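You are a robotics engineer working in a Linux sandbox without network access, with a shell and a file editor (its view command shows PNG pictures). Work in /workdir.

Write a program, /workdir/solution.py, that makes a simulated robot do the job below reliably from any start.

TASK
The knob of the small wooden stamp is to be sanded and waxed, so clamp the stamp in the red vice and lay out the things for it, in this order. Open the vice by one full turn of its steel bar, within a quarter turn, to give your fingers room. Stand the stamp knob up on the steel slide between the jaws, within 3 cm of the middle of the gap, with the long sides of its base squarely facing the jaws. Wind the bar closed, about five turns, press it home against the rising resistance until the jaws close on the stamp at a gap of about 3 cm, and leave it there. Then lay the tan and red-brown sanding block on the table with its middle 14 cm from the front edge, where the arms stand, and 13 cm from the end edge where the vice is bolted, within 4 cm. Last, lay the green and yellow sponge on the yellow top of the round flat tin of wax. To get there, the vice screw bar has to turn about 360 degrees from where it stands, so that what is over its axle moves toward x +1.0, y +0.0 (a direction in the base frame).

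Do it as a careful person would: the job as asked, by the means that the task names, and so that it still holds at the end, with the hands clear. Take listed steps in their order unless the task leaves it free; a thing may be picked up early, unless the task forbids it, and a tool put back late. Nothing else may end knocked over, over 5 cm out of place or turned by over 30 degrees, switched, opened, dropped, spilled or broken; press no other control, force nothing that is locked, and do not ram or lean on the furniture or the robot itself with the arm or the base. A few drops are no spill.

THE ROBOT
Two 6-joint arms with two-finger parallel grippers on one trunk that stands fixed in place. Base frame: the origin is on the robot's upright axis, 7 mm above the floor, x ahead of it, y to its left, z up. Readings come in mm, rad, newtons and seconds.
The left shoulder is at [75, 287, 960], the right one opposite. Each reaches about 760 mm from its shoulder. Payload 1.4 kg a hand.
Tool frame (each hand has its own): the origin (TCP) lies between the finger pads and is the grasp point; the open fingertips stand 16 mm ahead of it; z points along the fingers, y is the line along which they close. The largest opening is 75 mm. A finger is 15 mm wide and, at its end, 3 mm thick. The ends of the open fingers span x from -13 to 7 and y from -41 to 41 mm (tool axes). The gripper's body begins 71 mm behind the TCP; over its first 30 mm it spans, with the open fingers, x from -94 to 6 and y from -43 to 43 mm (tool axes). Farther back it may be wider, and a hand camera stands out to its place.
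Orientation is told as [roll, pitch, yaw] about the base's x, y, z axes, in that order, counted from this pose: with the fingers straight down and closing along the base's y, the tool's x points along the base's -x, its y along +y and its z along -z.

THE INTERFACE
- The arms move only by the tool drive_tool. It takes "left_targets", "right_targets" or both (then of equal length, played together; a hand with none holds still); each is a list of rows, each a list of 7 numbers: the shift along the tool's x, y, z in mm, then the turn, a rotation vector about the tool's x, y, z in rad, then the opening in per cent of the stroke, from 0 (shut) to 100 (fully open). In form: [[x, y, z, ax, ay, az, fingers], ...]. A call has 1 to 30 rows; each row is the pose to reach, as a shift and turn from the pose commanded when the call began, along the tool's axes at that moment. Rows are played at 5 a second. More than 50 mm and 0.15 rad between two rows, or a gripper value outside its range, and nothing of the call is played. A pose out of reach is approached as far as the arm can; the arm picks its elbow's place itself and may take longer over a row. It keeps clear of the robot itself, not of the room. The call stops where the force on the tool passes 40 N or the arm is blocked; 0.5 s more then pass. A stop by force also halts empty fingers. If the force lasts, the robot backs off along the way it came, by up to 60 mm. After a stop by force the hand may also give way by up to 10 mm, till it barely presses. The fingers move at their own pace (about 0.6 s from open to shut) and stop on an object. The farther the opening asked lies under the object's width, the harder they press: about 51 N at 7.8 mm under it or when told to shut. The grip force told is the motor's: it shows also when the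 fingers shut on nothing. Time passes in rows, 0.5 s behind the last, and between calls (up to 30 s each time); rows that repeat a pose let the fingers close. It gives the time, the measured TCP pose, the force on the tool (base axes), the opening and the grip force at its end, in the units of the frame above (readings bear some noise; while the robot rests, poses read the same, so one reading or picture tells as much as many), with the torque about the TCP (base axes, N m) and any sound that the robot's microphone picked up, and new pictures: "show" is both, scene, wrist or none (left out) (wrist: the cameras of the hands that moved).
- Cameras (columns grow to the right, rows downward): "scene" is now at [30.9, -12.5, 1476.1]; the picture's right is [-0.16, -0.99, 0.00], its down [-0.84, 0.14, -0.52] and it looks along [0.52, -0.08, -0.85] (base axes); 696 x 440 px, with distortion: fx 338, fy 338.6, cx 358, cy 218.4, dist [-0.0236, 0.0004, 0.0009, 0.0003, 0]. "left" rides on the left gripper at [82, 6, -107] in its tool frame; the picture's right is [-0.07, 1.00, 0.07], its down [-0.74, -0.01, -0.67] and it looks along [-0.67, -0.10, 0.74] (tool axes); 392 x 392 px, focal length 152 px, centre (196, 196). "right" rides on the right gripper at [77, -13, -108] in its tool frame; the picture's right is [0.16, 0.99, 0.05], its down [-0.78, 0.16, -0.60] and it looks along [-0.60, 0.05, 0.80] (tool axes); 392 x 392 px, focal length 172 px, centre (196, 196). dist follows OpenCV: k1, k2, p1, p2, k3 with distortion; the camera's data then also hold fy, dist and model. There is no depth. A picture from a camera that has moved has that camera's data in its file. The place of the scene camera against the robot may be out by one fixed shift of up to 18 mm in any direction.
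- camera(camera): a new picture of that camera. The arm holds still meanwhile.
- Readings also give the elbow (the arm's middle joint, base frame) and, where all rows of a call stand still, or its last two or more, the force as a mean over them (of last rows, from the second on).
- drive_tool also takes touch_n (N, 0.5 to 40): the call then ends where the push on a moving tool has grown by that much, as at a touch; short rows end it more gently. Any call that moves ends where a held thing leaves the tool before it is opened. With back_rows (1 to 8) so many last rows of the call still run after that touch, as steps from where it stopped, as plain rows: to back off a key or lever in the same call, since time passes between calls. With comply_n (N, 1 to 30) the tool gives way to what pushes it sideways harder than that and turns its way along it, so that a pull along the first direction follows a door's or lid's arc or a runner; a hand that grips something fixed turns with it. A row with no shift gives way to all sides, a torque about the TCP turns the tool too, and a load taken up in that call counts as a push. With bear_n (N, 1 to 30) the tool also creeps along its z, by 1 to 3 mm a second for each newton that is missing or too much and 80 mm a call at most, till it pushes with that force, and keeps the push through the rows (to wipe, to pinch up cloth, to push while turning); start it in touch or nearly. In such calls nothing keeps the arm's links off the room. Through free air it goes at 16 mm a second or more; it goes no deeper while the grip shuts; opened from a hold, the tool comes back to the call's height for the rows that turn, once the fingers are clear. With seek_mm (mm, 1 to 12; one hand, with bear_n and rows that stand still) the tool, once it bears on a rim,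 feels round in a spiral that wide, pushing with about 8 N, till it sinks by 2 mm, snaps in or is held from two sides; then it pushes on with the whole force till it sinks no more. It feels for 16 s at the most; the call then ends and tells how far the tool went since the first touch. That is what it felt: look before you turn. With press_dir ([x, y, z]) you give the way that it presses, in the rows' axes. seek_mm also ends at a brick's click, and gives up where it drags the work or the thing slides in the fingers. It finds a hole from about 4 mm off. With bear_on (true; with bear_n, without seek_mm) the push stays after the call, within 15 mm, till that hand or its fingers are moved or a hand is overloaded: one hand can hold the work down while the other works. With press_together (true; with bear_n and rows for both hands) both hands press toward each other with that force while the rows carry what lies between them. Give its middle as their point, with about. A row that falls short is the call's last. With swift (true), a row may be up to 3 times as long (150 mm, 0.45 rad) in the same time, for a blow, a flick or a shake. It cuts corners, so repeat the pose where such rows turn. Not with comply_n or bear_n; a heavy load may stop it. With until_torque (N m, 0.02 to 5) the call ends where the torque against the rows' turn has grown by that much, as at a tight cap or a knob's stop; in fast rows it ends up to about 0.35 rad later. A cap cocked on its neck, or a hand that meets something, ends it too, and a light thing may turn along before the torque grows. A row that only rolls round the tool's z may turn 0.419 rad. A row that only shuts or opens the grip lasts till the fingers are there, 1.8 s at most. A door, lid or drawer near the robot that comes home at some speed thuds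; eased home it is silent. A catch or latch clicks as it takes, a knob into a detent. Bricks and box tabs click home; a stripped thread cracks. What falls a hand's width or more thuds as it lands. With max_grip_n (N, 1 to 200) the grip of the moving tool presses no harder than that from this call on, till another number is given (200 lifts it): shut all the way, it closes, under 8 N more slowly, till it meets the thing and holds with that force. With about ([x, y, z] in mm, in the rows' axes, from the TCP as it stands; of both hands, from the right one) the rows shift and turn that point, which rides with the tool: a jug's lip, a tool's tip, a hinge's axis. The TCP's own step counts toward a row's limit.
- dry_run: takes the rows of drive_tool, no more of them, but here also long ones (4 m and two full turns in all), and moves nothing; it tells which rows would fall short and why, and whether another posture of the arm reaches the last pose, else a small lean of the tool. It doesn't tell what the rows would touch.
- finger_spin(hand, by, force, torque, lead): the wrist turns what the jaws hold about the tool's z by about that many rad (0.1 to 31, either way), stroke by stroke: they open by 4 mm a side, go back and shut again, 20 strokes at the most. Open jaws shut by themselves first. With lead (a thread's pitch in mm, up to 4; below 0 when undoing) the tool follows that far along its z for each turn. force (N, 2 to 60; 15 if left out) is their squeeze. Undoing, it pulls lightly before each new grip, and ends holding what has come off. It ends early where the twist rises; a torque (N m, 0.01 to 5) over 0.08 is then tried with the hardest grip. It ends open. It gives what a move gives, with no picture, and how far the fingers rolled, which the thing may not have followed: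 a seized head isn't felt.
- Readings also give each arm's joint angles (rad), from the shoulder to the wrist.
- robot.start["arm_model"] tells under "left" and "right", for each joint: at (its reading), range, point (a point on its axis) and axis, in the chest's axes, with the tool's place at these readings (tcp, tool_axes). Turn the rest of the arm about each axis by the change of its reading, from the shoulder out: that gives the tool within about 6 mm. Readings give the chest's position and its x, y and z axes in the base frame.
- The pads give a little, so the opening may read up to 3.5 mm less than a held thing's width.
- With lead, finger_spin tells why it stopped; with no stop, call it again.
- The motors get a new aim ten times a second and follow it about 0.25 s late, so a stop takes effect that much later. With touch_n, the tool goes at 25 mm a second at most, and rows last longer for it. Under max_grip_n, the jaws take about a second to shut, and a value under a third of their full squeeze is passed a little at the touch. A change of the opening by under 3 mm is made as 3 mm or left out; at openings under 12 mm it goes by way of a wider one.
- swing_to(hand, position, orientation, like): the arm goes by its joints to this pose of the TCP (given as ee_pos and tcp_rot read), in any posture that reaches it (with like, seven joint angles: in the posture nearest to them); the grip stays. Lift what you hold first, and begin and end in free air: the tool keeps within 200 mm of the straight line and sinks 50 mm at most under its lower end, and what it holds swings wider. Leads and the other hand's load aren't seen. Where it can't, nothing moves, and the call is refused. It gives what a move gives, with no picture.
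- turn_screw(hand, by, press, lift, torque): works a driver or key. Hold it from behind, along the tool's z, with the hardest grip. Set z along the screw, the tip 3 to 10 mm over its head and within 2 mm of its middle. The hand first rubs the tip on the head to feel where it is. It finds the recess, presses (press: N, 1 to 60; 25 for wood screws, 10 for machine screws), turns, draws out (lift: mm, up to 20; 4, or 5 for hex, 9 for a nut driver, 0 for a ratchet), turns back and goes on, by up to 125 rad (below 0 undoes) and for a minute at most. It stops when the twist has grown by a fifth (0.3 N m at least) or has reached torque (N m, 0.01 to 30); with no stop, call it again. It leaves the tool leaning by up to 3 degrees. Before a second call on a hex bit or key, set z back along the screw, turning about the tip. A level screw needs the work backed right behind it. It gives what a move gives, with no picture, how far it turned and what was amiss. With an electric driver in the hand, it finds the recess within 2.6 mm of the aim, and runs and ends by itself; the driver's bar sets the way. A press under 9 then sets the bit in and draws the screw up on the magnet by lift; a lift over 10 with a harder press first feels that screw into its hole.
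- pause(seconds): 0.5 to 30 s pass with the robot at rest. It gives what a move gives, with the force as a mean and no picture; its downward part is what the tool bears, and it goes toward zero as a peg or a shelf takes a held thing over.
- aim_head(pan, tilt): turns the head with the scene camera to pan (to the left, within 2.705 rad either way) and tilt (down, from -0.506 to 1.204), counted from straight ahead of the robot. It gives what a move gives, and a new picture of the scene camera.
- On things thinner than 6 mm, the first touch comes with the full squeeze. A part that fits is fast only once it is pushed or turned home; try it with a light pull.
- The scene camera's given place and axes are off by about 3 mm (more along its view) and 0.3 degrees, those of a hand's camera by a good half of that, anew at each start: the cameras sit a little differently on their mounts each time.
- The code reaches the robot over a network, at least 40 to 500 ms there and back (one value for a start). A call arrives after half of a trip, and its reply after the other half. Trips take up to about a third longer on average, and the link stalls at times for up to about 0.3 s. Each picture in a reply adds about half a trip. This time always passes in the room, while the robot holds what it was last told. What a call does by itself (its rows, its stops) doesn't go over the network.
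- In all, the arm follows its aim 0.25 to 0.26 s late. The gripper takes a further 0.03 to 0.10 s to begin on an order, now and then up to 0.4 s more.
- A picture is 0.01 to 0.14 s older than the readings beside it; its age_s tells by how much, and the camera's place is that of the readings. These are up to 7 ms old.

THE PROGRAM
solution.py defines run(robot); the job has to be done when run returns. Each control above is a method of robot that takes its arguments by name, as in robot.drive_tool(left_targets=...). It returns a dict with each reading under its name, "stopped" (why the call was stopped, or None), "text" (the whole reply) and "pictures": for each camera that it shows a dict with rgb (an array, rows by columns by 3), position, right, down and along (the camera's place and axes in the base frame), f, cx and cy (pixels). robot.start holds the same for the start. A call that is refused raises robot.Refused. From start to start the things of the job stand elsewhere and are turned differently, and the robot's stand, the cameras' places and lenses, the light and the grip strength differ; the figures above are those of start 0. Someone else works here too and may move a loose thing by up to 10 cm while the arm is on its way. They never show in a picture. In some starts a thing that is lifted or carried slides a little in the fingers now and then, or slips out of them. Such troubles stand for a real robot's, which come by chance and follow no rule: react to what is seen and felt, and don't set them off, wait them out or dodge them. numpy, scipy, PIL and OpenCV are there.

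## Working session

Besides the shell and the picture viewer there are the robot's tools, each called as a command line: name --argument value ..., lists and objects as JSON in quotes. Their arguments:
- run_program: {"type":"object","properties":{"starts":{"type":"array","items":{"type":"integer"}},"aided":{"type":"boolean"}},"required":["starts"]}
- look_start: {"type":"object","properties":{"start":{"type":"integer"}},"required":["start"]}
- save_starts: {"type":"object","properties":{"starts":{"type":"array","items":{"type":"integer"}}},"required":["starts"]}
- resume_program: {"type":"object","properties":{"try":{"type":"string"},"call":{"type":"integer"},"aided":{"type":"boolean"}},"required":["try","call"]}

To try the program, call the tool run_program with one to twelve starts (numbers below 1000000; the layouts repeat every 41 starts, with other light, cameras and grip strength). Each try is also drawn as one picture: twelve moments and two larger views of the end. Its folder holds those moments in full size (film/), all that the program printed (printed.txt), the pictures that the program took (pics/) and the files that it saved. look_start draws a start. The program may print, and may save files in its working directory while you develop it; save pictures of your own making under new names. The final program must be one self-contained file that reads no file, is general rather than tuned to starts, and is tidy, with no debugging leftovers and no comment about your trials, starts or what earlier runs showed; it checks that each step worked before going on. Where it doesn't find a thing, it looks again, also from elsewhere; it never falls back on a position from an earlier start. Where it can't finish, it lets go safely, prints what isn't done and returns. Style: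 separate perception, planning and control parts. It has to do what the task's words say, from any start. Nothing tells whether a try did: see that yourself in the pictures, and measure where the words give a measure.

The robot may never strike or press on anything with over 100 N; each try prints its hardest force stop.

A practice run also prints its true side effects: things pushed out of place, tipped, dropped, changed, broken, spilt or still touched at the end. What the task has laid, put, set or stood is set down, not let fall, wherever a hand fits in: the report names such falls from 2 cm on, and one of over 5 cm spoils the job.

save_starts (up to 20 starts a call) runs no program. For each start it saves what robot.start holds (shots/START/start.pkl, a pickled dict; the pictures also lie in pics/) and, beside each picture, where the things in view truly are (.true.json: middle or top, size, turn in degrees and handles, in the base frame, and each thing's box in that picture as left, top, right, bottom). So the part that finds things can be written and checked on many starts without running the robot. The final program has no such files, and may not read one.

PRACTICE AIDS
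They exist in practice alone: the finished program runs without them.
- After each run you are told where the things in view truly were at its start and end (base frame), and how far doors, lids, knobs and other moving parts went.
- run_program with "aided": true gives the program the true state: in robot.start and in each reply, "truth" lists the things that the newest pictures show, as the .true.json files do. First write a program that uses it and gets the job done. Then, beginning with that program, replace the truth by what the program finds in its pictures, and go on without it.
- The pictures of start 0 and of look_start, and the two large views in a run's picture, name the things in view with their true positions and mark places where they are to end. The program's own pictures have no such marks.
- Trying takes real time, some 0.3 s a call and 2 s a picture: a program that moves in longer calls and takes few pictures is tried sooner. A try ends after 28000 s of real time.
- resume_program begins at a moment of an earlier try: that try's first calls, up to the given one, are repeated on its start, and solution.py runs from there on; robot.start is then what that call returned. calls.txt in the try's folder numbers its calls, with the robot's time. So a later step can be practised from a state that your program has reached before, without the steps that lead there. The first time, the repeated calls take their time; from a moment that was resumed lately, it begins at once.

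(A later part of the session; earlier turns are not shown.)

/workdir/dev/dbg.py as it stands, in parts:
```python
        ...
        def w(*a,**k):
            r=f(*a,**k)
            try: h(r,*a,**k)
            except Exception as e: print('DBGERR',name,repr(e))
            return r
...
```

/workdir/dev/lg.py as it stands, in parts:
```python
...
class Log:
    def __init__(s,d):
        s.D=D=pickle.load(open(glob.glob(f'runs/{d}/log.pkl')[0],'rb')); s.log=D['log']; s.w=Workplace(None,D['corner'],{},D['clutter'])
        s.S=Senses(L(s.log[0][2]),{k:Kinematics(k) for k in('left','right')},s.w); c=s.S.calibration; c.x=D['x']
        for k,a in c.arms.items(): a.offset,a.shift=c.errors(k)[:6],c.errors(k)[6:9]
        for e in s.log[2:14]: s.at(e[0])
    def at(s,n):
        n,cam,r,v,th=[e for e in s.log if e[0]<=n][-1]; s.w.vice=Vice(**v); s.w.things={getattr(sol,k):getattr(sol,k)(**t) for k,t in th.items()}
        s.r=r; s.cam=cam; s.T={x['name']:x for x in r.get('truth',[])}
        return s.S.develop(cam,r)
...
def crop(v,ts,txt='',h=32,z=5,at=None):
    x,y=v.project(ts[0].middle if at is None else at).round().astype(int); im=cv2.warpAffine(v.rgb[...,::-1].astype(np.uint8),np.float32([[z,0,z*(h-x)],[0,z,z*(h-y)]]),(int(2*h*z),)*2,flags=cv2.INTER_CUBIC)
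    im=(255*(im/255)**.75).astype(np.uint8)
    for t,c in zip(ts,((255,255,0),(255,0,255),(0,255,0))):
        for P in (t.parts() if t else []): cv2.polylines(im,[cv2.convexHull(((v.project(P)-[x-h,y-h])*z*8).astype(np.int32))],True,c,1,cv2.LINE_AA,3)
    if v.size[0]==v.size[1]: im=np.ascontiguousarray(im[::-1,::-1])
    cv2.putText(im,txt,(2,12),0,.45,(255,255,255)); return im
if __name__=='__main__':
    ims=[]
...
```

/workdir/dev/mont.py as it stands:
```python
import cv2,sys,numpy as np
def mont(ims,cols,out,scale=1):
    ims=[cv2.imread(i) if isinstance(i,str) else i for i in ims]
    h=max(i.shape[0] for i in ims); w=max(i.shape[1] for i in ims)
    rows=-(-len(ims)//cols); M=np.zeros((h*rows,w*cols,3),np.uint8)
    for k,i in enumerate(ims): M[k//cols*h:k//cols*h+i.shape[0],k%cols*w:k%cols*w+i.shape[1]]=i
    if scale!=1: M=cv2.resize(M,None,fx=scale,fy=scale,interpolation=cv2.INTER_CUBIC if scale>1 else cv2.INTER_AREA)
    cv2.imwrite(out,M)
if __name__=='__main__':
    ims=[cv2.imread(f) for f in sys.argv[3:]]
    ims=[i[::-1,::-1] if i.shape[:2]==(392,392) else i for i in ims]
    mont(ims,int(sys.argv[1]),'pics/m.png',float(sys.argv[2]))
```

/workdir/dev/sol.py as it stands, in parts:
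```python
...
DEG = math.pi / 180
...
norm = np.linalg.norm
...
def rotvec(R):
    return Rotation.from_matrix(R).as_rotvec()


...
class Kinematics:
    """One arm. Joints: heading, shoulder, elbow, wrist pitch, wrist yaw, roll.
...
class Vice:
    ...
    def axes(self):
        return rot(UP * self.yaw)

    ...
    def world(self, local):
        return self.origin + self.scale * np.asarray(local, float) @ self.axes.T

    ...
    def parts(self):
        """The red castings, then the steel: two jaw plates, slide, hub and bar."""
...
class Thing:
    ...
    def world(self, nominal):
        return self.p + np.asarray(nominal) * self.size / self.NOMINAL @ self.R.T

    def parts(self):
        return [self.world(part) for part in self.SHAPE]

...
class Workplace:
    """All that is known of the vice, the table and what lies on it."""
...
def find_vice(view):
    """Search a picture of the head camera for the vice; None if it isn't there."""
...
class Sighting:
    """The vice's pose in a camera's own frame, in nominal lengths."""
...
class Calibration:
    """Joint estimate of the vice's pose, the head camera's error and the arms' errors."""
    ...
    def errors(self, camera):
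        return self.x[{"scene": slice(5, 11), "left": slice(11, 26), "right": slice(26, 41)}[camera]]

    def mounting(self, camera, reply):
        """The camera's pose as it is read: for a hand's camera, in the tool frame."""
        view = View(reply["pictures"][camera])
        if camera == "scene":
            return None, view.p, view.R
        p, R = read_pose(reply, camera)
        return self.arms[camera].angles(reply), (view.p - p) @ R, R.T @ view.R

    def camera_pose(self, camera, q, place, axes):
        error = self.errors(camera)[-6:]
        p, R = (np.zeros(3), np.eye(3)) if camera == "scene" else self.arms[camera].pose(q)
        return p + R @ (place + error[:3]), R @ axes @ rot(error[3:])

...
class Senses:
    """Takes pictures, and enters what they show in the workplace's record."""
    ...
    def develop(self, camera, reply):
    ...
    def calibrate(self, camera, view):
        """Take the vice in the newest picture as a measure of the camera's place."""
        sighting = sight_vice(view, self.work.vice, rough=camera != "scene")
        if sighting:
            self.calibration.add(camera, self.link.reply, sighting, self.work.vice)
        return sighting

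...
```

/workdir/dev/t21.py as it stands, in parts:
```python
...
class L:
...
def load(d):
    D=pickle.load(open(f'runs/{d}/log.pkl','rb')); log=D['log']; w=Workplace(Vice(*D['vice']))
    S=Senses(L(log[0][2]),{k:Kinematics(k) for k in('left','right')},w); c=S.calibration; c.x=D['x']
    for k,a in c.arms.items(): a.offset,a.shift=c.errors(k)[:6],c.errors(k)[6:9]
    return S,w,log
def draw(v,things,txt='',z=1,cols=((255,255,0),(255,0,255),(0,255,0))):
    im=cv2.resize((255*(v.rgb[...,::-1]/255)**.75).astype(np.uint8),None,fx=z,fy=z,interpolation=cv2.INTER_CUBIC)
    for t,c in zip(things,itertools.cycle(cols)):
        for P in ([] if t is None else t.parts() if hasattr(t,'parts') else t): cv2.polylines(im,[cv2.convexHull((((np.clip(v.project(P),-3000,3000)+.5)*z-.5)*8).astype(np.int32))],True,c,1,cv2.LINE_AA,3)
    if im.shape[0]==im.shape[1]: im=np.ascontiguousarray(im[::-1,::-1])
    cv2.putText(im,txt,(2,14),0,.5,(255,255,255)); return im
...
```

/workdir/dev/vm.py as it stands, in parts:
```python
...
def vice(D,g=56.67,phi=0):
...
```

run_program --starts '[130,135]' --aided true

```text
start 130: the program ran to its end; ended at 322 s after 185 calls; force stops 0; side effects: none; picture: runs/025_start130/film.png
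truly, at the start (base frame, mm): vice screw bar middle [658.0, -262.0, 876.0], turned to 3400.0 degrees (shut 0.0, open 200.0); grade stamp middle [531.0, -68.0, 868.0], turned -99.0 degrees; vice jaw middle [660.0, -184.0, 902.0], slid to 59.5 (shut 0.0, open 84.0); sanding block middle [695.0, 141.0, 844.0], turned -72.0 degrees; right front corner of the table top [421.0, 113.0, 828.0], turned -91.0 degrees; scouring sponge middle [541.0, 253.0, 845.0]; tin of table wax middle [394.0, 221.0, 839.0], turned 22.0 degrees; moisture meter middle [638.0, 358.0, 842.0], turned -31.0 degrees
truly, at the end (base frame, mm): vice screw bar middle [658.0, -268.0, 876.0], turned to 3752.5 degrees (shut 0.0, open 200.0); grade stamp middle [654.0, -174.0, 933.0], turned 179.0 degrees; vice jaw middle [660.0, -190.0, 902.0], slid to 65.6 (shut 0.0, open 84.0); sanding block middle [695.0, 141.0, 844.0], turned -72.0 degrees; right front corner of the table top [421.0, 113.0, 828.0], turned -91.0 degrees; scouring sponge middle [541.0, 253.0, 845.0]; tin of table wax middle [394.0, 221.0, 839.0], turned 22.0 degrees
truly, parts that move: vice screw bar turns from 0 (shut) to 200 (open) degrees: 3400 at the start, 3400 to 3752.5 on the way, 3752.5 at the end; vice jaw slides from 0 (shut) to 84 (open) mm: 59.5 at the start, 59.5 to 65.6 on the way, 65.6 at the end; sander switch turns from -22 (shut) to 22 (open) degrees: -22 at the start, -22 to -22 on the way, -22 at the end; moisture meter power key slides from 0 (shut) to 2 (open) mm: -0 at the start, -0 to -0 on the way, -0 at the end
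#34 ready n11 scale 1.054 gap 56.7 bar -18 [-370.   -8.] [-13.   -2.6  -0.1]

#97 wound 360 gap 62.7 Fmed 1.8 [3.1 0.2 0.8 1.8 2.  2.1]
#100 loc stamp [-125   52    0] y83 t0 err[-13  -2  -1] 1 t0
#103  conf stamp q0.65 m82 w0.83 [-121   56    3] y82 t0 err[-8  1  2] -0 t0
#114 KNOCKED
#115 loc stamp [-142   54   15] y82 t90 err[-14  -2  -1] -0 t90
#118  conf stamp q0.98 m95 w0.89 [-142   53   15] y81 t90 err[-14  -3  -1] -1 t90
#122  conf stamp q0.95 m90 w0.90 [-143   53   16] y82 t90 err[-15  -3  -1] -1 t90
#131 TAKE stamp right cost 1.6 True width 30.1 of 32
#133  held q0.90 m26 [-268   55   32] y21 t5 err[-21   0  -2] -1 t3 (array([-2.5, -3.8,  0.7]), array([1.9, 0.4, 5. ]))
#144 SET stamp True [-260   61    1] y21 t1 err[-26  -1   0] -0 t0 off [0.9 2.5 1.5]
#147 loc stamp [-249   59    0] y20 t0 err[-15  -2  -1] -1 t0
#150  conf stamp q0.95 m97 w0.86 [-250   61    1] y22 t0 err[-16   1   0] 1 t0
#154  conf stamp q0.92 m124 w0.88 [-251   61    1] y21 t0 err[-17   0   0] -0 t0
#163 TAKE stamp right cost 3.5 True width 29.9 of 32
#165  held q0.81 m101 [  1 -34 149] y-0 t14 err[-11  -3  -1] -1 t13 (array([ 0.1, -1.3, -1.1]), array([ 0.7,  0.5, -0.3]))
#180 SET stamp True [ -2 -45  68] y0 t9 err[-13   4   5] 0 t0 off [3.2 2.  2.2]
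#183  conf stamp q0.87 m124 w0.70 [-10 -45  63] y-1 t2 err[-16  -1   0] -1 t0
#185 cpu 53

start 135: the program ran to its end; ended at 513 s after 298 calls; force stops 0; side effects: none; picture: runs/025_start135/film.png
truly, at the start (base frame, mm): vice screw bar middle [696.0, -176.0, 852.0], turned to 3400.0 degrees (shut 0.0, open 200.0); grade stamp middle [511.0, 131.0, 844.0], turned 170.0 degrees; vice jaw middle [696.0, -99.0, 877.0], slid to 58.9 (shut 0.0, open 83.0); sanding block middle [683.0, 154.0, 819.0], turned 91.0 degrees; right front corner of the table top [456.0, 193.0, 805.0], turned -91.0 degrees; scouring sponge middle [536.0, 228.0, 821.0]; tin of table wax middle [399.0, 336.0, 815.0], turned -126.0 degrees; moisture meter middle [703.0, 417.0, 818.0], turned -91.0 degrees
truly, at the end (base frame, mm): vice screw bar middle [695.0, -182.0, 852.0], turned to 3751.7 degrees (shut 0.0, open 200.0); grade stamp middle [695.0, -95.0, 910.0], turned -1.0 degrees; vice jaw middle [696.0, -105.0, 877.0], slid to 65.0 (shut 0.0, open 83.0); sanding block middle [683.0, 154.0, 819.0], turned 91.0 degrees; right front corner of the table top [456.0, 193.0, 805.0], turned -91.0 degrees; scouring sponge middle [536.0, 228.0, 821.0]; tin of table wax middle [399.0, 336.0, 815.0], turned -126.0 degrees
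truly, parts that move: vice screw bar turns from 0 (shut) to 200 (open) degrees: 3400 at the start, 3400 to 3751.7 on the way, 3751.7 at the end; vice jaw slides from 0 (shut) to 83 (open) mm: 58.9 at the start, 58.9 to 65 on the way, 65 at the end; sander switch turns from -22 (shut) to 22 (open) degrees: -22 at the start, -22 to -22 on the way, -22 at the end; moisture meter power key slides from 0 (shut) to 2 (open) mm: -0 at the start, -0 to -0 on the way, -0 at the end
164    0] y-11 t0 err[14  4  0] -1 t0
#108  conf stamp q0.96 m88 w0.88 [-182  163   -3] y-11 t0 err[14  3 -3] -1 t0
#119 KNOCKED
#120 loc stamp [-185  148   15] y-9 t90 err[14  4  0] 1 t90
#123  conf stamp q0.67 m53 w0.69 [-194  155   10] y-10 t82 err[ 4 12  1] 0 t90
#129  conf stamp q0.72 m58 w0.74 [-199  161   13] y-10 t83 err[-1 18  3] 0 t90
#142 TAKE stamp right cost 2.1 True width 29.5 of 31
#145  held q0.39 m14 [-266   53   32] y16 t9 err[ 1  6 -4] -3 t7 (array([-0.7, -3.9, -2.8]), array([ 0.6, -6. ,  7.1]))
#158 SET stamp True [-257   64   -2] y20 t2 err[-5  7 -2] -1 t0 off [ 2.   2.5 -2. ]
#161 loc stamp [-239   60    0] y20 t0 err[15  3  0] -1 t0
#164  conf stamp q0.76 m87 w0.64 [-238   57   -2] y23 t0 err[15  1 -1] 2 t0
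#168  conf stamp q0.51 m81 w0.57 [-236   64   -4] y22 t0 err[17  8 -4] 1 t0
#179 TAKE stamp right cost 5.2 True width 29.8 of 31
#180 STOP stopped in row 5 (right hand): the held thing left the tool; the commanded pose is now the measured one []
#185 loc stamp [-198   91   30] y54 t103 err[14  4  1] 2 t104
#188  conf stamp q0.97 m76 w0.90 [-201   91   30] y52 t106 err[11  4 -1] -0 t104
#193  conf stamp q0.94 m89 w0.89 [-201   92   28] y52 t106 err[10  5 -3] 0 t104
#201 TAKE stamp left cost 1.8 True width 29.8 of 31
#203  held q0.58 m29 [-269  242   68] y34 t106 err[13  4 -6] -1 t103 (array([-2.1,  0.2, -0.1]), array([-0.1, -2.5, -1.4]))
#219 SET stamp True [-270  239   23] y34 t103 err[13  4 -6] -0 t104 off [ 1.4 -1.3 -7.2]
#222 loc stamp [-272  240   30] y35 t103 err[12  4  1] 1 t104
#226  conf stamp q0.94 m77 w0.88 [-272  235   28] y33 t104 err[11  0 -2] -1 t104
#230  conf stamp q0.94 m89 w0.91 [-271  237   27] y34 t104 err[13  1 -2] -1 t104
#237 TAKE stamp left cost 1.5 True width 29.5 of 31
#239  held q0.86 m98 [-301   64   36] y-20 t2 err[17  0  1] -0 t4 (array([-0.8, -0.1,  0.1]), array([-0.1, -0.2,  1.9]))
#253 SET stamp True [-300   60    0] y-20 t1 err[16 -1  1] 0 t0 off [ 3.1 -1.3  0.4]
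#256 loc stamp [-302   65    0] y-17 t0 err[14  4  0] 3 t0
#259  conf stamp q0.79 m92 w0.76 [-301   61    0] y-19 t0 err[15  0  0] 1 t0
#263  conf stamp q0.68 m109 w0.74 [-299   62    0] y-20 t0 err[17  0  0] 0 t0
#272 TAKE stamp right cost 5.2 True width 29.5 of 31
#276  held q0.71 m92 [-17 -34 145] y1 t9 err[ 8 16  9] 1 t9 (array([-2. , -0.3,  5.6]), array([-1.6, -1.5,  1.4]))
#293 SET stamp True [ -2 -45  74] y1 t12 err[11 17 10] 2 t7 off [3.5 1.4 7.2]
#296  conf stamp q0.37 m41 w0.44 [  1 -48  64] y1 t7 err[23 13  1] 2 t7
#298 cpu 90
```

```bash
cd /workdir && head -12 runs/025_start135/printed.txt | cut -c1-300; cat dev/src/32_vice.py
```

```text
#36 ready n11 scale 1.039 gap 56.4 bar -18 [-370.   -6.] [17.5  6.1  1.1]

#102 wound 360 gap 62.4 Fmed 1.9 [ 2.5 -0.2  1.5  1.3  2.7  2.1]
#105 loc stamp [-182  164    0] y-11 t0 err[14  4  0] -1 t0
#108  conf stamp q0.96 m88 w0.88 [-182  163   -3] y-11 t0 err[14  3 -3] -1 t0
#119 KNOCKED
#120 loc stamp [-185  148   15] y-9 t90 err[14  4  0] 1 t90
#123  conf stamp q0.67 m53 w0.69 [-194  155   10] y-10 t82 err[ 4 12  1] 0 t90
#129  conf stamp q0.72 m58 w0.74 [-199  161   13] y-10 t83 err[-1 18  3] 0 t90
#142 TAKE stamp right cost 2.1 True width 29.5 of 31
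#145  held q0.39 m14 [-266   53   32] y16 t9 err[ 1  6 -4] -3 t7 (array([-0.7, -3.9, -2.8]), array([ 0.6, -6. ,  7.1]))
#158 SET stamp True [-257   64   -2] y20 t2 err[-5  7 -2] -1 t0 off [ 2.   2.5 -2. ]
# ======================================================================================
# Perception: the vice, and the calibration of cameras and arms against it
# ======================================================================================

def vice_red(view):
    r, g, b = np.moveaxis(view.smooth, -1, 0)
    return ramp((r - g - np.abs(g - b)) / (r + 12), 0.2, 0.45)


def bench_height(scale):
    """A first guess only: the whole workplace, heights included, has the vice's scale."""
    return 786.0 * scale - 7.0


def find_vice(view):
    """Search a picture of the head camera for the vice; None if it isn't there."""
    red = cv2.morphologyEx((view.score(vice_red) > 0.7).astype(np.uint8), cv2.MORPH_OPEN,
                           np.ones((3, 3), np.uint8))
    _, _, stats, centres = cv2.connectedComponentsWithStats(red)
    areas = stats[1:, cv2.CC_STAT_AREA]
    best, best_quality = None, 0.6
    for blob in [i + 1 for i in np.argsort(-areas)[:4] if areas[i] > 200]:
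        guesses = []
        for yaw, scale in itertools.product(np.arange(-90, 91, 10) * DEG, (0.93, 0.98, 1.03, 1.07)):
            vice = Vice(np.zeros(3), yaw, scale)
            body = vice.world([0, 55, 50])
            vice.origin = view.at_height(centres[blob], bench_height(scale) + body[2]) - body
            shift, worth = best_shift(view, vice.parts()[:Vice.RED_PARTS], vice_red, 14)
            vice.origin = view.at_height(view.project(vice.origin) + shift, vice.table_z)
            guesses.append((worth, vice))
        guess = max(guesses, key=lambda g: g[0])[1]

        def placed(x):
            return Vice(np.array([x[0], x[1], bench_height(x[3])]), *x[2:])

        fit = fit_shape(view, lambda x: placed(x).parts()[:-1], Vice.RED_PARTS, vice_red,
                        [*guess.origin[:2], guess.yaw, guess.scale, guess.gap],
                        [30, 30, 0.3, 0.05, 20], (7, 5, 3, 2))
        if fit.quality > best_quality and fit.matched > 60:
            best, best_quality = placed(fit.x), fit.quality
        if best_quality > 0.8:
            break
    return best


@dataclass
class Sighting:
    """The vice's pose in a camera's own frame, in nominal lengths."""

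    place: np.ndarray
    axes: np.ndarray
    covariance: np.ndarray
    gap: float

    PIVOT = np.array([0.0, 0.0, 60.0])


def sight_vice(view, vice, rough):
    """Fit the vice freely to one view; `rough` says that the view's pose may be far off."""
    pivot = vice.world(Sighting.PIVOT)
    start = np.array([0, 0, 0, 0, 0, 0, vice.gap], float)
    if rough:
        shift, _ = best_shift(view, vice.parts()[:Vice.RED_PARTS], vice_red, 40)
        px = view.project(pivot)
        turn = np.cross(view.rays(px), view.rays(px + shift))
        start[:6] = *(np.cross(turn, pivot - view.p) @ view.R), *(turn @ view.R)

    def shape(x):
        turn, place = rot(view.R @ x[3:6]), pivot + view.R @ x[:3]
        return [place + (part - pivot) @ turn.T for part in replace(vice, gap=x[6]).parts()[:-1]]

    spread = [15] * 3 + [0.08] * 3 if rough else [4] * 3 + [0.02] * 3
    fit = fit_shape(view, shape, Vice.RED_PARTS, vice_red, start, spread + [3.0],
                    (12, 9, 6, 4, 3, 2) if rough else (6, 4, 2), vice.parts()[-1:])
    if fit.quality < 0.55 or fit.matched < 40:
        return None
    place = ((pivot - view.p) @ view.R + fit.x[:3]) / vice.scale
    return Sighting(place, rot(fit.x[3:6]) @ view.R.T @ vice.axes, fit.covariance[:6, :6], fit.x[6])


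def bar_contrast(view, vice, points, spokes):
    """How well a bar through each point shows against both its sides, and if it is in sight."""
    side = np.cross(points - view.p, spokes)
    px = view.project(points)
    half = view.project(points + 4.0 * side / norm(side, axis=-1, keepdims=True)) - px
    width = norm(half, axis=-1, keepdims=True) + 1e-6
    rgb = np.log(cv2.GaussianBlur(view.rgb, (0, 0), 0.6) + 15)
    inner, outer = half * np.maximum(1 - 1.2 / width, 0), half * (1 + 1.8 / width)
    sides = [norm(sample(rgb, px + s * inner) - sample(rgb, px + s * outer), axis=-1)
             for s in (-1, 1)]
    behind = vice.local(view.p)[1] > vice.local(vice.hub)[1]
    seen = view.sees(points, vice.parts()[0 if behind else -2:-1])
    return np.minimum(np.minimum(*sides), 0.6) * seen, seen


def find_bar(views, vice):
    """The bar's angle (it repeats every half turn) and how clearly it stands out."""
    angles = np.arange(-90, 90, 2) * DEG
    radii = np.r_[-78:-20:4, 22:80:4] * vice.scale
    spokes = np.array([vice.spoke(a) for a in angles])[:, None]
    evidence = np.zeros(len(angles))
    for along_screw in np.linspace(-6, 6, 9):
        points = vice.hub + along_screw * vice.axes[:, 1] + radii[:, None] * spokes
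        contrast, seen = np.sum([bar_contrast(v, vice, points, spokes) for v in views], (0, 3))
        evidence = np.maximum(evidence, contrast / (seen + 10) * (1 - (along_screw / 16) ** 2))
    best = np.argmax(evidence)
    others = np.abs(wrap(angles - angles[best], math.pi)) > 20 * DEG
    return angles[best], evidence[best] / (evidence[others].max() + 1e-6)


class Calibration:
    """Joint estimate of the vice's pose, the head camera's error and the arms' errors."""

    HEAD_SPREAD = [5.0] * 3 + [0.004] * 3
    ARM_SPREAD = [0.025, 0.035, 0.06, 0.06, 0.05, 0.05] + [2.0, 2.0, 4.0] + [1.5] * 3 + [0.003] * 3

    def __init__(self, arms):
        self.arms = arms
        self.spread = np.array([40, 40, 40, 0.1, 0.05] + self.HEAD_SPREAD + 2 * self.ARM_SPREAD)
        self.x = np.zeros(len(self.spread))
        self.records = []

    def errors(self, camera):
        return self.x[{"scene": slice(5, 11), "left": slice(11, 26), "right": slice(26, 41)}[camera]]

    def mounting(self, camera, reply):
        """The camera's pose as it is read: for a hand's camera, in the tool frame."""
        view = View(reply["pictures"][camera])
        if camera == "scene":
            return None, view.p, view.R
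        p, R = read_pose(reply, camera)
        return self.arms[camera].angles(reply), (view.p - p) @ R, R.T @ view.R

    def camera_pose(self, camera, q, place, axes):
        error = self.errors(camera)[-6:]
        p, R = (np.zeros(3), np.eye(3)) if camera == "scene" else self.arms[camera].pose(q)
        return p + R @ (place + error[:3]), R @ axes @ rot(error[3:])

    def view(self, camera, reply):
        """The reply's picture, placed where its camera truly is."""
        view = View(reply["pictures"][camera])
        q, place, axes = self.mounting(camera, reply)
        view.p, view.R = self.camera_pose(camera, q, place, axes)
        if camera != "scene":
            view.blockers = hand_parts(*self.arms[camera].pose(q), reply[camera + "_gripper_width"])
            return view
        for side, arm in self.arms.items():
            joints, R = arm.links(arm.angles(reply))
            view.blockers += hand_parts(joints[-1], R, reply[side + "_gripper_width"])
            view.blockers += [rod(a - 40 * unit(b - a), b + 40 * unit(b - a), 42)
                              for a, b in zip(joints[:3], joints[1:4])]
            view.blockers += [joints[-1] + box((0, 103), (-22, 22), (-130, -90)) @ R.T]
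        view.blockers = [DECK] + [part for part in view.blockers if view.frames(part, -150).any()]
        return view

    def add(self, camera, reply, sighting, vice):
        """Take in one more sighting, and move `vice` and the arms' models to suit them all."""
        lever = np.vstack([np.cross(np.eye(3), sighting.place).T, np.eye(3)])
        wobble = 0.001 if camera == "scene" else 0.004
        covariance = sighting.covariance + np.diag([1, 1, 1, 0, 0, 0]) + wobble ** 2 * lever @ lever.T
        whiten = np.linalg.inv(np.linalg.cholesky(covariance))
        self.records.append((camera, self.mounting(camera, reply), sighting, whiten))
        before = np.array([*vice.origin, vice.yaw, vice.scale])

        def misfit(scaled):
            self.x = scaled * self.spread
            pose = before + self.x[:5]
            vice.origin, vice.yaw, vice.scale = pose[:3], pose[3], pose[4]
            for side, arm in self.arms.items():
                arm.offset, arm.shift = self.errors(side)[:6], self.errors(side)[6:9]
            pivot, axes = vice.world(Sighting.PIVOT), vice.axes
            off = [scaled, [(vice.table_z - bench_height(vice.scale)) / 8.0]]
            for name, mounting, seen, weight in self.records:
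                p, R = self.camera_pose(name, *mounting)
                turn = R.T @ axes @ seen.axes.T
                off.append(weight @ np.r_[(pivot - p) @ R / vice.scale - seen.place,
                                          (turn - turn.T)[[2, 0, 1], [1, 2, 0]] / 2])
            return np.concatenate(off)

        self.x[:5] = 0
        misfit(least_squares(misfit, self.x / self.spread, loss="soft_l1", f_scale=2.0,
                             max_nfev=25).x)


def read_pose(reply, side):
    """The tool's pose as the motors tell it."""
    R = Rotation.from_euler("xyz", reply[side + "_tcp_rot"]).as_matrix() @ FINGERS_DOWN
    return np.array(reply[side + "_ee_pos"], float), R
```

```bash
cd /workdir && cat dev/t21.py | head -30; cat > dev/t36.py <<'E'
# replay the calibration of a run and show each sighting's residual
from lg import *
def replay(d,show=True,ims=None):
    D=pickle.load(open(f'runs/{d}/log.pkl','rb')); log=D['log']; w=Workplace(None,D['corner'],{},D['clutter'])
    S=Senses(L(log[0][2]),{k:Kinematics(k) for k in('left','right')},w); c=S.calibration
    w.vice=find_vice(S.develop('scene',log[0][2])); S.link.reply=log[1][2]; S.calibrate('scene',S.develop('scene',log[1][2]))
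    ff=sol.fit_shape; last={}
    def f(*a,**k): last['f']=ff(*a,**k); return last['f']
    sol.fit_shape=f; info=['scene']
    for n,cam,r,_,_ in log[3:]:
        if cam=='scene': break
        S.link.reply=r; s=S.calibrate(cam,S.develop(cam,r)); t='%d %s q%.2f m%d'%(n,cam,last['f'].quality,last['f'].matched)
        if s: info.append(t+' d%.0f gap%.1f'%(norm(s.place),s.gap))
        elif show: print(t,'REJ')
    sol.fit_shape=ff; vice=w.vice; pivot=vice.world(Sighting.PIVOT)
    for t,(name,m,seen,W) in zip(info,c.records):
        p,R=c.camera_pose(name,*m); e=np.r_[(pivot-p)@R/vice.scale-seen.place,rotvec(R.T@vice.axes@seen.axes.T)]
        if show: print(t,'chi %.1f'%norm(W@e),e[:3],e[3:]/DEG,'' if m[0] is None else m[0]/DEG)
    if show:
        for k in('left','right'): print(k,c.errors(k)[:6]/DEG,c.errors(k)[6:12])
    return S,w,log
if __name__=='__main__': replay(sys.argv[1])
E
python3 dev/t36.py 025_start135
```

```text
from t13 import *
import sol,pickle,sys
from mont import mont
class L:
    def __init__(s,r): s.reply=r
def load(d):
    D=pickle.load(open(f'runs/{d}/log.pkl','rb')); log=D['log']; w=Workplace(Vice(*D['vice']))
    S=Senses(L(log[0][2]),{k:Kinematics(k) for k in('left','right')},w); c=S.calibration; c.x=D['x']
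    for k,a in c.arms.items(): a.offset,a.shift=c.errors(k)[:6],c.errors(k)[6:9]
    return S,w,log
def draw(v,things,txt='',z=1,cols=((255,255,0),(255,0,255),(0,255,0))):
    im=cv2.resize((255*(v.rgb[...,::-1]/255)**.75).astype(np.uint8),None,fx=z,fy=z,interpolation=cv2.INTER_CUBIC)
    for t,c in zip(things,itertools.cycle(cols)):
        for P in ([] if t is None else t.parts() if hasattr(t,'parts') else t): cv2.polylines(im,[cv2.convexHull((((np.clip(v.project(P),-3000,3000)+.5)*z-.5)*8).astype(np.int32))],True,c,1,cv2.LINE_AA,3)
    if im.shape[0]==im.shape[1]: im=np.ascontiguousarray(im[::-1,::-1])
    cv2.putText(im,txt,(2,14),0,.5,(255,255,255)); return im
Q=[]
_f=sol.fit_thing
def ft(*a,**k):
    r=_f(*a,**k); Q.append('q%.2f m%d'%(r[1].quality,r[1].matched)); return r
sol.fit_thing=ft
if __name__=='__main__':
  ims=[];big=[]
  for d in ('014_start0','011_start19','011_start36'):
    S,w,log=load(d); w.vice.gap=60; v=S.develop('scene',log[0][2]); w.corner=find_table_corner(v,w.vice); print(w.corner)
    for K in (Tin,Sponge,Block,Stamp): w.things[K]=S.find(v,K)
    w.clutter=find_clutter(v,w,S.solids()); big.append(draw(v,[S.solids(),[w.vice.world(box(b[0],b[1],(0,))) for b in w.clutter if b[2][1]>100],[w.vice.world(box(b[0],b[1],(0,))) for b in w.clutter if b[2][1]<100]]))
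    vs=[]
    for tag,cam,r in log[1:]:
        v=S.develop(cam,r); T=things_of({x['name']:x for x in r.get('truth',[])})
scene chi 1.6 [-0.1 -0.6  2. ] [-0.2  0.2 -0.2] 
11 right q0.74 m150 d281 gap55.5 chi 1.5 [-0.9  1.2 -1.1] [0. 0. 0.] [28.3 29.3 79.9 13.4  1.3 -0.7]
13 right q0.79 m207 d379 gap54.1 chi 3.8 [-1.4 -2.4  4. ] [-0.  -0.5  0.3] [-7.9 35.1 62.3 42.  44.3 -0.1]
15 right q0.91 m179 d398 gap56.5 chi 1.1 [-0.8 -1.  -1.4] [ 0.1 -0.1 -0. ] [ 44.8  30.5  60.1  66.8 -53.5  63.8]
17 right q0.83 m217 d394 gap54.8 chi 2.0 [-0.3  2.6  0.1] [-0.1 -0.1 -0.3] [  6.9   4.8 105.2  22.2  34.  -66.7]
19 right q0.91 m157 d403 gap56.8 chi 1.9 [ 1.9  1.8 -1.3] [-0.1  0.1 -0.3] [ 40.1   7.8 100.4  27.1 -40.1  73.9]
24 left q0.89 m230 d312 gap56.0 chi 1.0 [ 0.4 -1.2  0.3] [0.2 0.2 0. ] [-25.6  27.7  76.7  18.4  -4.1   2.5]
26 left q0.76 m134 d418 gap58.1 chi 1.6 [ 1.7  0.4 -0.1] [ 0.3  0.4 -0.1] [ -0.1  34.8  56.   61.4 -51.6  96.6]
28 left q0.92 m195 d408 gap57.3 chi 1.9 [-1.9  1.3 -0.7] [ 0.2 -0.5 -0.1] [-51.1  23.1  76.7  43.9  46.2 -83.9]
30 left q0.93 m223 d405 gap56.3 chi 1.3 [-0.8 -0.3 -0.4] [-0.3 -0.2 -0. ] [-33.3   3.7 104.   17.9  19.1 -53.2]
32 left q0.88 m186 d309 gap56.8 chi 1.4 [ 1.  -1.   0.3] [-0.1  0.2  0.3] [-46.3  41.4  59.4  27.5  29.   18.1]
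32 right q0.75 m153 d281 gap55.6 chi 1.6 [-0.9  1.3 -1.2] [0.1 0.  0. ] [28.3 29.3 79.9 13.4  1.3 -0.7]
32 right q0.78 m206 d379 gap54.1 chi 3.8 [-1.4 -2.4  4. ] [-0.  -0.5  0.3] [-7.9 35.1 62.3 42.  44.3 -0.1]
32 right q0.90 m177 d398 gap56.6 chi 1.1 [-0.8 -0.9 -1.5] [ 0.1 -0.1 -0. ] [ 44.8  30.5  60.1  66.8 -53.5  63.8]
32 right q0.83 m217 d394 gap54.8 chi 2.0 [-0.3  2.6  0.1] [-0.1 -0.1 -0.3] [  6.9   4.8 105.2  22.2  34.  -66.7]
32 right q0.91 m157 d403 gap56.8 chi 1.9 [ 1.9  1.8 -1.4] [-0.1  0.1 -0.3] [ 40.1   7.8 100.4  27.1 -40.1  73.9]
32 left q0.89 m230 d312 gap56.0 chi 1.0 [ 0.4 -1.2  0.3] [0.2 0.2 0. ] [-25.6  27.7  76.7  18.4  -4.1   2.5]
32 left q0.76 m134 d418 gap58.1 chi 1.6 [ 1.7  0.4 -0.1] [ 0.3  0.4 -0.1] [ -0.1  34.8  56.   61.4 -51.6  96.6]
32 left q0.91 m193 d408 gap57.3 chi 1.9 [-1.9  1.3 -0.7] [ 0.2 -0.5 -0.1] [-51.1  23.1  76.7  43.9  46.2 -83.9]
32 left q0.93 m223 d405 gap56.3 chi 1.3 [-0.8 -0.3 -0.4] [-0.3 -0.2 -0. ] [-33.3   3.7 104.   17.9  19.1 -53.2]
32 left q0.88 m186 d309 gap56.8 chi 1.4 [ 1.  -1.   0.3] [-0.1  0.2  0.3] [-46.3  41.4  59.4  27.5  29.   18.1]
left [ 0.6  0.6 -0.4 -1.7  0.2  1.8] [ 1.8 -1.  -0.2  2.1  1.9  1.4]
right [ 1.9 -0.   1.4 -7.9 -3.   1. ] [-4.6 -0.1  4.3 -0.6 -4.4 -6.2]
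```

```bash
cd /workdir && sed -i "s/        if cam=='scene': break/        if cam=='scene' or n==last.get('n'): break\n        last['n']=n/" dev/t36.py && cat > /tmp/x.py <<'E'
import sys; sys.path.insert(0,'/workdir/dev')
from lg import *
g=Log('025_start135'); ims=[]
for n in (11,13,17,129,276,296):
    v=g.at(n); at=g.w.vice.world([0,0,60]) if n<100 or n>200 else g.w.things[Stamp].middle
    ims.append(crop(v,[g.w.vice,g.w.things[Stamp] if n==129 else None],str(n),h=75 if n<100 else 100,z=2.66667 if n<100 else 2,at=at))
mont(ims,3,'pics/m.png',1)
E
python3 /tmp/x.py
```

```text
(no output)
```

View /workdir/pics/m.png

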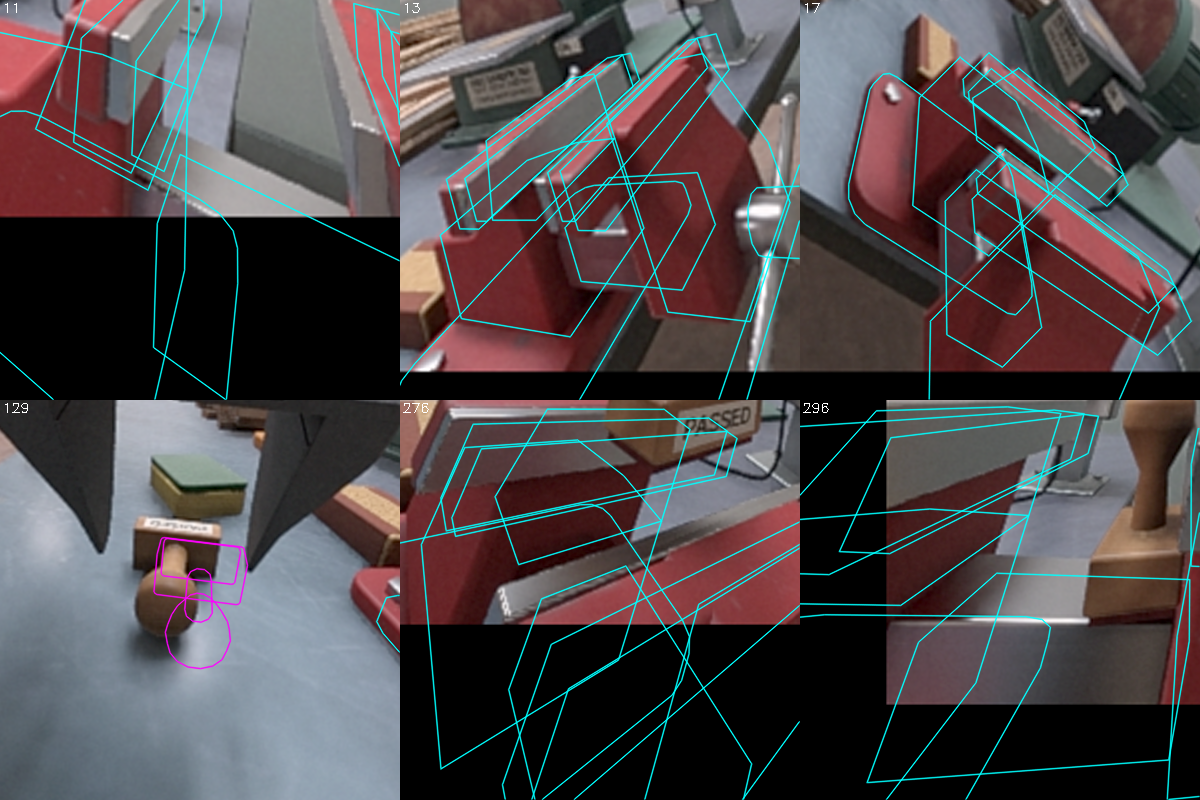

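```bash
cd /workdir && sed -n 1,68p dev/src/30_vision.py; cat > /tmp/x.py <<'E'
import sys; sys.path.insert(0,'/workdir/dev')
from lg import *
np.set_printoptions(precision=3)
def info(r,tag):
    for cam in r['pictures']:
        if cam=='scene': continue
        P=r['pictures'][cam]; c=Calibration({k:Kinematics(k) for k in('left','right')}); q,p,R=c.mounting(cam,r)
        yield tag,cam,P,p,R
g=Log('025_start135')
for n in (11,24):
    g.at(n)
    for tag,cam,P,p,R in info(g.r,n): print(cam,{k:v for k,v in P.items() if k not in('rgb','position','right','down','along')},P['rgb'].shape,p,R[:,2],R[:,0])
rows=[]
for s in range(44):
    r=pickle.load(open(f'shots/{s}/start.pkl','rb'))
    for tag,cam,P,p,R in info(r,s): rows.append([P['f'],'dist' in P,*p,math.atan2(-R[0,2],R[2,2])/DEG,math.asin(R[1,2])/DEG])
rows=np.array(rows); print(rows.min(0),rows.mean(0),rows.max(0),sep='\n')
E
python3 /tmp/x.py
```

```text
# ======================================================================================
# Perception: cameras and the fitting of shapes to coloured outlines
# ======================================================================================

class View:
    """A picture, its camera's pose and lens, and the robot's parts that may block it."""

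    def __init__(self, picture):
        self.rgb = np.asarray(picture["rgb"]).astype(np.float32)
        self.p = np.array(picture["position"], float)
        u, _, vt = np.linalg.svd(np.array([picture[k] for k in ("right", "down", "along")]).T)
        self.R = u @ vt
        self.f = np.array([picture["f"], picture.get("fy", picture["f"])], float)
        self.centre = np.array([picture["cx"], picture["cy"]], float) - 0.5
        self.dist = np.array(picture.get("dist", np.zeros(5)), float)
        self.size = np.array(self.rgb.shape[1::-1])
        self.smooth = cv2.GaussianBlur(self.rgb, (0, 0), 0.7)
        self.blockers = []
        self.scores = {}
        self.hue = self.chroma = self.light = None

    def balance(self, neutral):
        """Tell each pixel's hue (degrees), chroma and lightness against a neutral colour."""
        r, g, b = np.moveaxis(np.log((self.smooth + 0.05 * neutral) / (1.05 * neutral)), -1, 0)
        self.hue, self.chroma, self.light = np.arctan2(g - b, r - g) / DEG, np.hypot(g - b, r - g), g

    def distort(self, xy):
        if not self.dist.any():
            return xy
        k1, k2, p1, p2, k3 = self.dist
        x, y = xy[..., 0], xy[..., 1]
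        r2 = np.minimum(x * x + y * y, 4.0)
        k = 1 + r2 * (k1 + r2 * (k2 + r2 * k3))
        return np.stack([x * k + 2 * p1 * x * y + p2 * (r2 + 2 * x * x),
                         y * k + p1 * (r2 + 2 * y * y) + 2 * p2 * x * y], -1)

    def project(self, points):
        c = (np.asarray(points, float) - self.p) @ self.R
        return self.distort(c[..., :2] / np.maximum(c[..., 2:], 5.0)) * self.f + self.centre

    def rays(self, pixels):
        target = (np.asarray(pixels, float) - self.centre) / self.f
        xy = target.copy()
        for _ in range(5):
            xy += target - self.distort(xy)
        d = np.concatenate([xy, np.ones_like(xy[..., :1])], -1) @ self.R.T
        return d / norm(d, axis=-1, keepdims=True)

    def at_height(self, pixels, z):
        d = self.rays(pixels)
        return self.p + d * (z - self.p[2]) / np.minimum(d[..., 2:], -1e-3)

    def frames(self, points, border=5):
        px = self.project(points)
        ahead = (points - self.p) @ self.R[:, 2] > 10
        return ahead & (px > border).all(-1) & (px < self.size - 1 - border).all(-1)

    def score(self, colour):
        """How well each pixel matches a colour, from 0 to 1."""
        if colour not in self.scores:
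            self.scores[colour] = colour(self).astype(np.float32)
        return self.scores[colour]

    def sees(self, points, blockers=()):
        """Which of a grid of points lie in the picture and behind nothing."""
        cover = silhouette(self, [*self.blockers, *blockers])
        return self.frames(points) & (sample(cover, self.project(points)) == 0)

right {'f': 163.9, 'cx': 196.0, 'cy': 196.0, 'age_s': 0.025} (392, 392, 3) [  77.64    -4.765 -105.324] [-0.666  0.057  0.744] [0.121 0.992 0.032]
left {'f': 162.4, 'cx': 196.0, 'cy': 196.0, 'age_s': 0.039} (392, 392, 3) [  76.278   11.226 -109.379] [-0.631 -0.128  0.765] [-0.187  0.982  0.01 ]
[ 149.2      0.      75.478  -13.528 -112.643   32.648   -7.273]
[ 167.584    0.      81.454    0.284 -109.065   37.508   -0.215]
[ 188.7      0.      89.616   13.182 -105.531   42.647    6.784]
```

```bash
cd /workdir && cat > /tmp/x.py <<'E'
import sys; sys.path.insert(0,'/workdir/dev')
from t36 import *
S,w,log=replay('025_start135',False); ims=[]
print([(e[0],e[1][0]) for e in log])
for n,cam,r,vv,_ in log:
    if n in(11,13,15,17,19) or n in (276,296) or (40<n<60 and cam=='right'):
        w.vice.gap=vv['gap']; v=S.develop(cam,r); ims.append(draw(v,[w.vice.parts()[:-1]],str(n)))
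mont(ims[:8],4,'pics/m.png',1)
E
python3 /tmp/x.py
```

```text
[(7, 's'), (8, 's'), (9, 's'), (11, 'r'), (13, 'r'), (15, 'r'), (17, 'r'), (19, 'r'), (24, 'l'), (26, 'l'), (28, 'l'), (30, 'l'), (32, 'l'), (32, 'r'), (32, 'r'), (32, 'r'), (32, 'r'), (32, 'r'), (32, 'l'), (32, 'l'), (32, 'l'), (32, 'l'), (32, 'l'), (36, 's'), (57, 'r'), (58, 's'), (60, 'r'), (78, 'r'), (88, 'r'), (89, 's'), (91, 'r'), (102, 'r'), (105, 's'), (108, 'l'), (120, 's'), (123, 'r'), (129, 'r'), (145, 'r'), (161, 's'), (164, 'r'), (168, 'r'), (185, 's'), (188, 'l'), (193, 'l'), (203, 'l'), (222, 's'), (226, 'l'), (230, 'l'), (239, 'l'), (256, 's'), (259, 'r'), (263, 'r'), (276, 'r'), (296, 'r')]
```

View /workdir/pics/m.png

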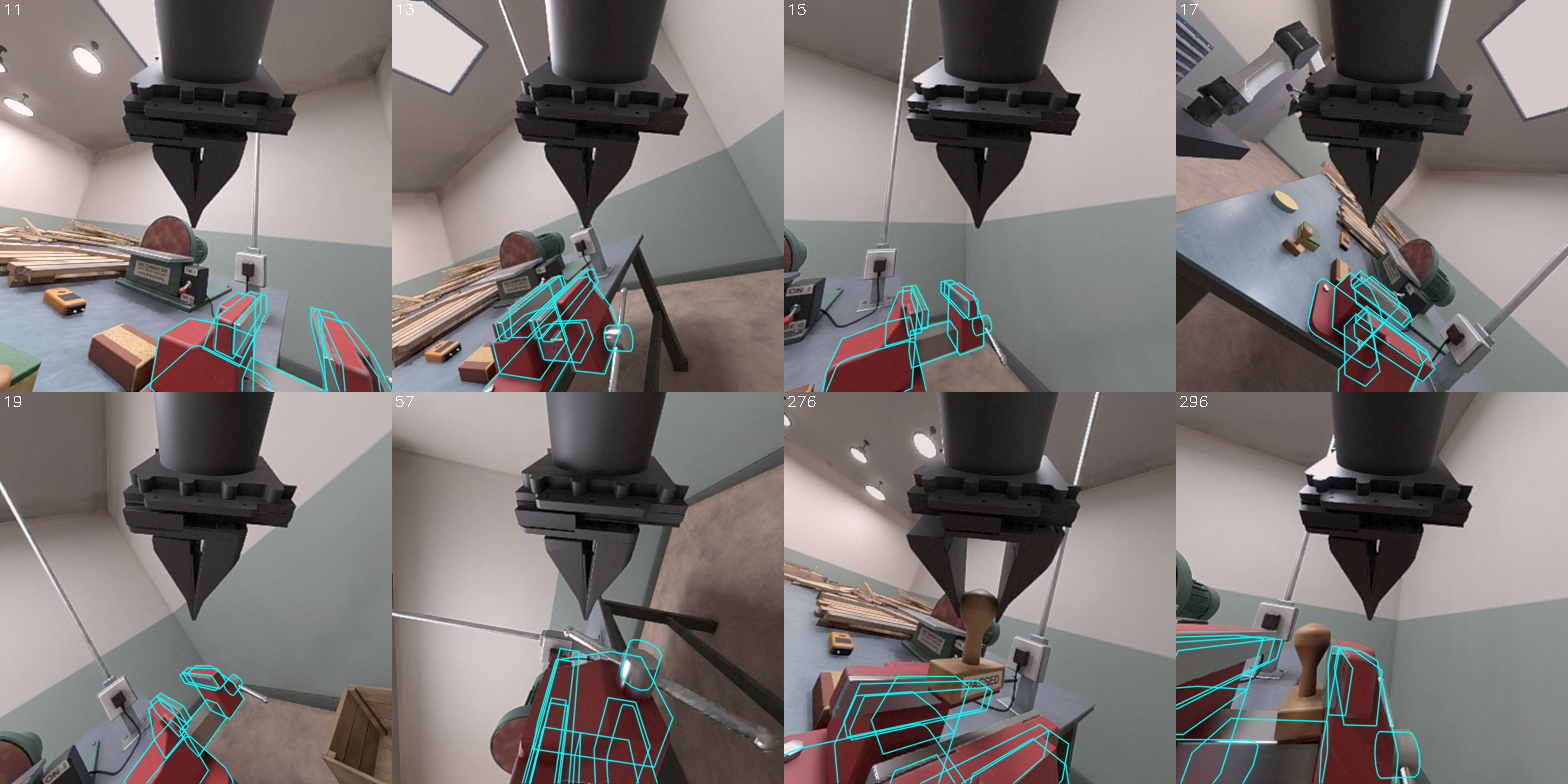

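```bash
cd /workdir && cat > /tmp/x.py <<'E'
import sys; sys.path.insert(0,'/workdir/dev')
from t36 import *
S,w,log=replay('025_start135',False); c=S.calibration; vice=w.vice; tags=['s',11,13,15,17,19,'l','l','l','l','l']
ff=sol.fit_shape; last={}
def f(*a,**k): last['f']=ff(*a,**k); return last['f']
sol.fit_shape=f
for n,cam,r,vv,_ in log:
    if cam=='right' and n>40:
        w.vice.gap=vv['gap']; w.vice.bar=vv['bar']; S.link.reply=r; s=S.calibrate(cam,S.develop(cam,r)); print(n,'q%.2f m%d'%(last['f'].quality,last['f'].matched),s and s.gap-vv['gap'])
        if s: tags.append(n)
pivot=vice.world(Sighting.PIVOT)
for t,(name,m,seen,W) in zip(tags,c.records):
    p,R=c.camera_pose(name,*m); e=np.r_[(pivot-p)@R/vice.scale-seen.place,rotvec(R.T@vice.axes@seen.axes.T)]
    print(t,'chi %.1f'%norm(W@e),e[:3],e[3:]/DEG,'' if m[0] is None else m[0]/DEG)
for k in('left','right'): print(k,c.errors(k)[:6]/DEG,c.errors(k)[6:12],c.errors(k)[12:]/DEG)
print(vice.hub,vice.scale,vice.yaw/DEG,world(12)[0].scale,world(12)[0].yaw/DEG)
E
python3 /tmp/x.py
```

```text
57 q0.69 m90 0.16481018820448412
60 q0.53 m54 None
78 q0.71 m143 1.335631706387126
88 q0.78 m68 0.018758474999152952
91 q0.60 m48 -0.18526361163814897
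102 q0.64 m187 -3.80628212864157
123 q0.80 m129 0.0
129 q0.90 m106 0.0
145 q0.67 m49 -0.00043835845094974957
164 q0.77 m138 -1.0287946778930745e-06
168 q0.76 m106 0.0
259 q0.88 m144 0.7978159584085063
263 q0.82 m144 0.9676462222375761
276 q0.63 m209 -0.022015374208528726
296 q0.27 m69 None
s chi 1.7 [ 0.2 -0.4  2.8] [-0.1  0.2 -0.1] 
11 chi 5.2 [ 1.5  5.4 -4.3] [-0.1  0.2  0. ] [28.3 29.3 79.9 13.4  1.3 -0.7]
13 chi 3.3 [ 2.9 -3.4 -1.2] [-0.  -0.1 -0. ] [-7.9 35.1 62.3 42.  44.3 -0.1]
15 chi 6.4 [-5.2 -0.5 -7. ] [ 0.6 -0.1  0.5] [ 44.8  30.5  60.1  66.8 -53.5  63.8]
17 chi 6.8 [-1.   8.8  2.6] [-0.1 -0.2 -0.9] [  6.9   4.8 105.2  22.2  34.  -66.7]
19 chi 3.5 [ 0.8  4.2 -6.3] [0.4 0.2 0.2] [ 40.1   7.8 100.4  27.1 -40.1  73.9]
l chi 1.1 [ 1.  -1.1 -0.1] [0.1 0.3 0.1] [-25.6  27.7  76.7  18.4  -4.1   2.5]
l chi 2.5 [2.4 0.8 1.5] [0.5 0.6 0.1] [ -0.1  34.8  56.   61.4 -51.6  96.6]
l chi 1.3 [-1.1  0.2 -0.6] [ 0.2 -0.4 -0.1] [-51.1  23.1  76.7  43.9  46.2 -83.9]
l chi 1.6 [-1.8  0.   0.6] [-0.4 -0.1 -0. ] [-33.3   3.7 104.   17.9  19.1 -53.2]
l chi 1.9 [ 1.5 -1.9 -0.8] [0.  0.3 0.3] [-46.3  41.4  59.4  27.5  29.   18.1]
57 chi 6.0 [-5.8 -1.2  5.1] [-0.1 -0.5 -0.5] [-8.8 77.2 41.4 -7.3 62.6 76.5]
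78 chi 3.3 [ 2.7 -1.  -2.7] [1.1 0.2 0.4] [ -9.4  65.5  67.2 -22.4  62.6  76.6]
88 chi 4.9 [-3.5  1.9  5.3] [-0.4 -0.5 -0. ] [-9.1 76.5 42.5 -8.6 62.6 76.9]
91 chi 5.8 [-6.8  4.6 -0.5] [ 0.8 -2.9 -1.4] [-16.9  77.4  33.9   3.7  69.7  71.5]
102 chi 5.9 [ 1.7 -3.9  2.9] [-1.1 -0.7 -0.4] [ -9.7  81.4  59.8 -30.8  62.7  76.3]
123 chi 7.7 [-3.  -7.7 -4. ] [0.3 0.  1.1] [ 28.4  51.8  47.3  63.8  28.9 -45.8]
129 chi 12.7 [ -7.6 -14.6  -1.6] [ 0.9 -0.4  1. ] [ 34.6  64.6  30.9  70.8  20.6 -41.7]
145 chi 2.6 [2.4 1.4 0.3] [ 0.8  0.5 -0. ] [19.1 55.5 63.3 67.9 57.5 89.4]
164 chi 8.2 [3.1 7.8 2.7] [ 0.8 -0.5  0. ] [ 25.7  14.  122.4 -12.5  32.  -15.2]
168 chi 7.1 [3.  9.  1.4] [ 0.2 -0.7 -0.5] [ 28.2  25.9 113.9 -14.9  33.1 -16.1]
259 chi 4.3 [ 7.1  5.7 -1.8] [0.1 0.3 0.2] [ 52.5   5.1 126.1  -1.3 -22.4  15. ]
263 chi 5.5 [ 8.4  5.9 -1.7] [-0.4  0.3  0.1] [ 48.8  16.7 121.5  -8.2 -20.9  14. ]
276 chi 10.8 [ -3.8 -11.5  -2. ] [ 0.3 -0.1 -0.3] [ 16.3  53.2  38.1  34.9  17.6 -22. ]
left [-0.1 -0.3  0.5 -1.7  0.4  1.5] [ 0.6 -2.1 -2.   1.2  0.6  2.2] [0.  0.1 0.1]
right [ 1.5 -0.6  2.6 -8.  -3.2  1.2] [-2.2  1.2  5.   0.8 -3.2 -8.1] [-0.5 -0.2 -0. ]
[ 701.6 -178.6  853.9] 1.0232901043072693 -0.3438253534377471 1.0394056505549967 -0.7280941222083616
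```

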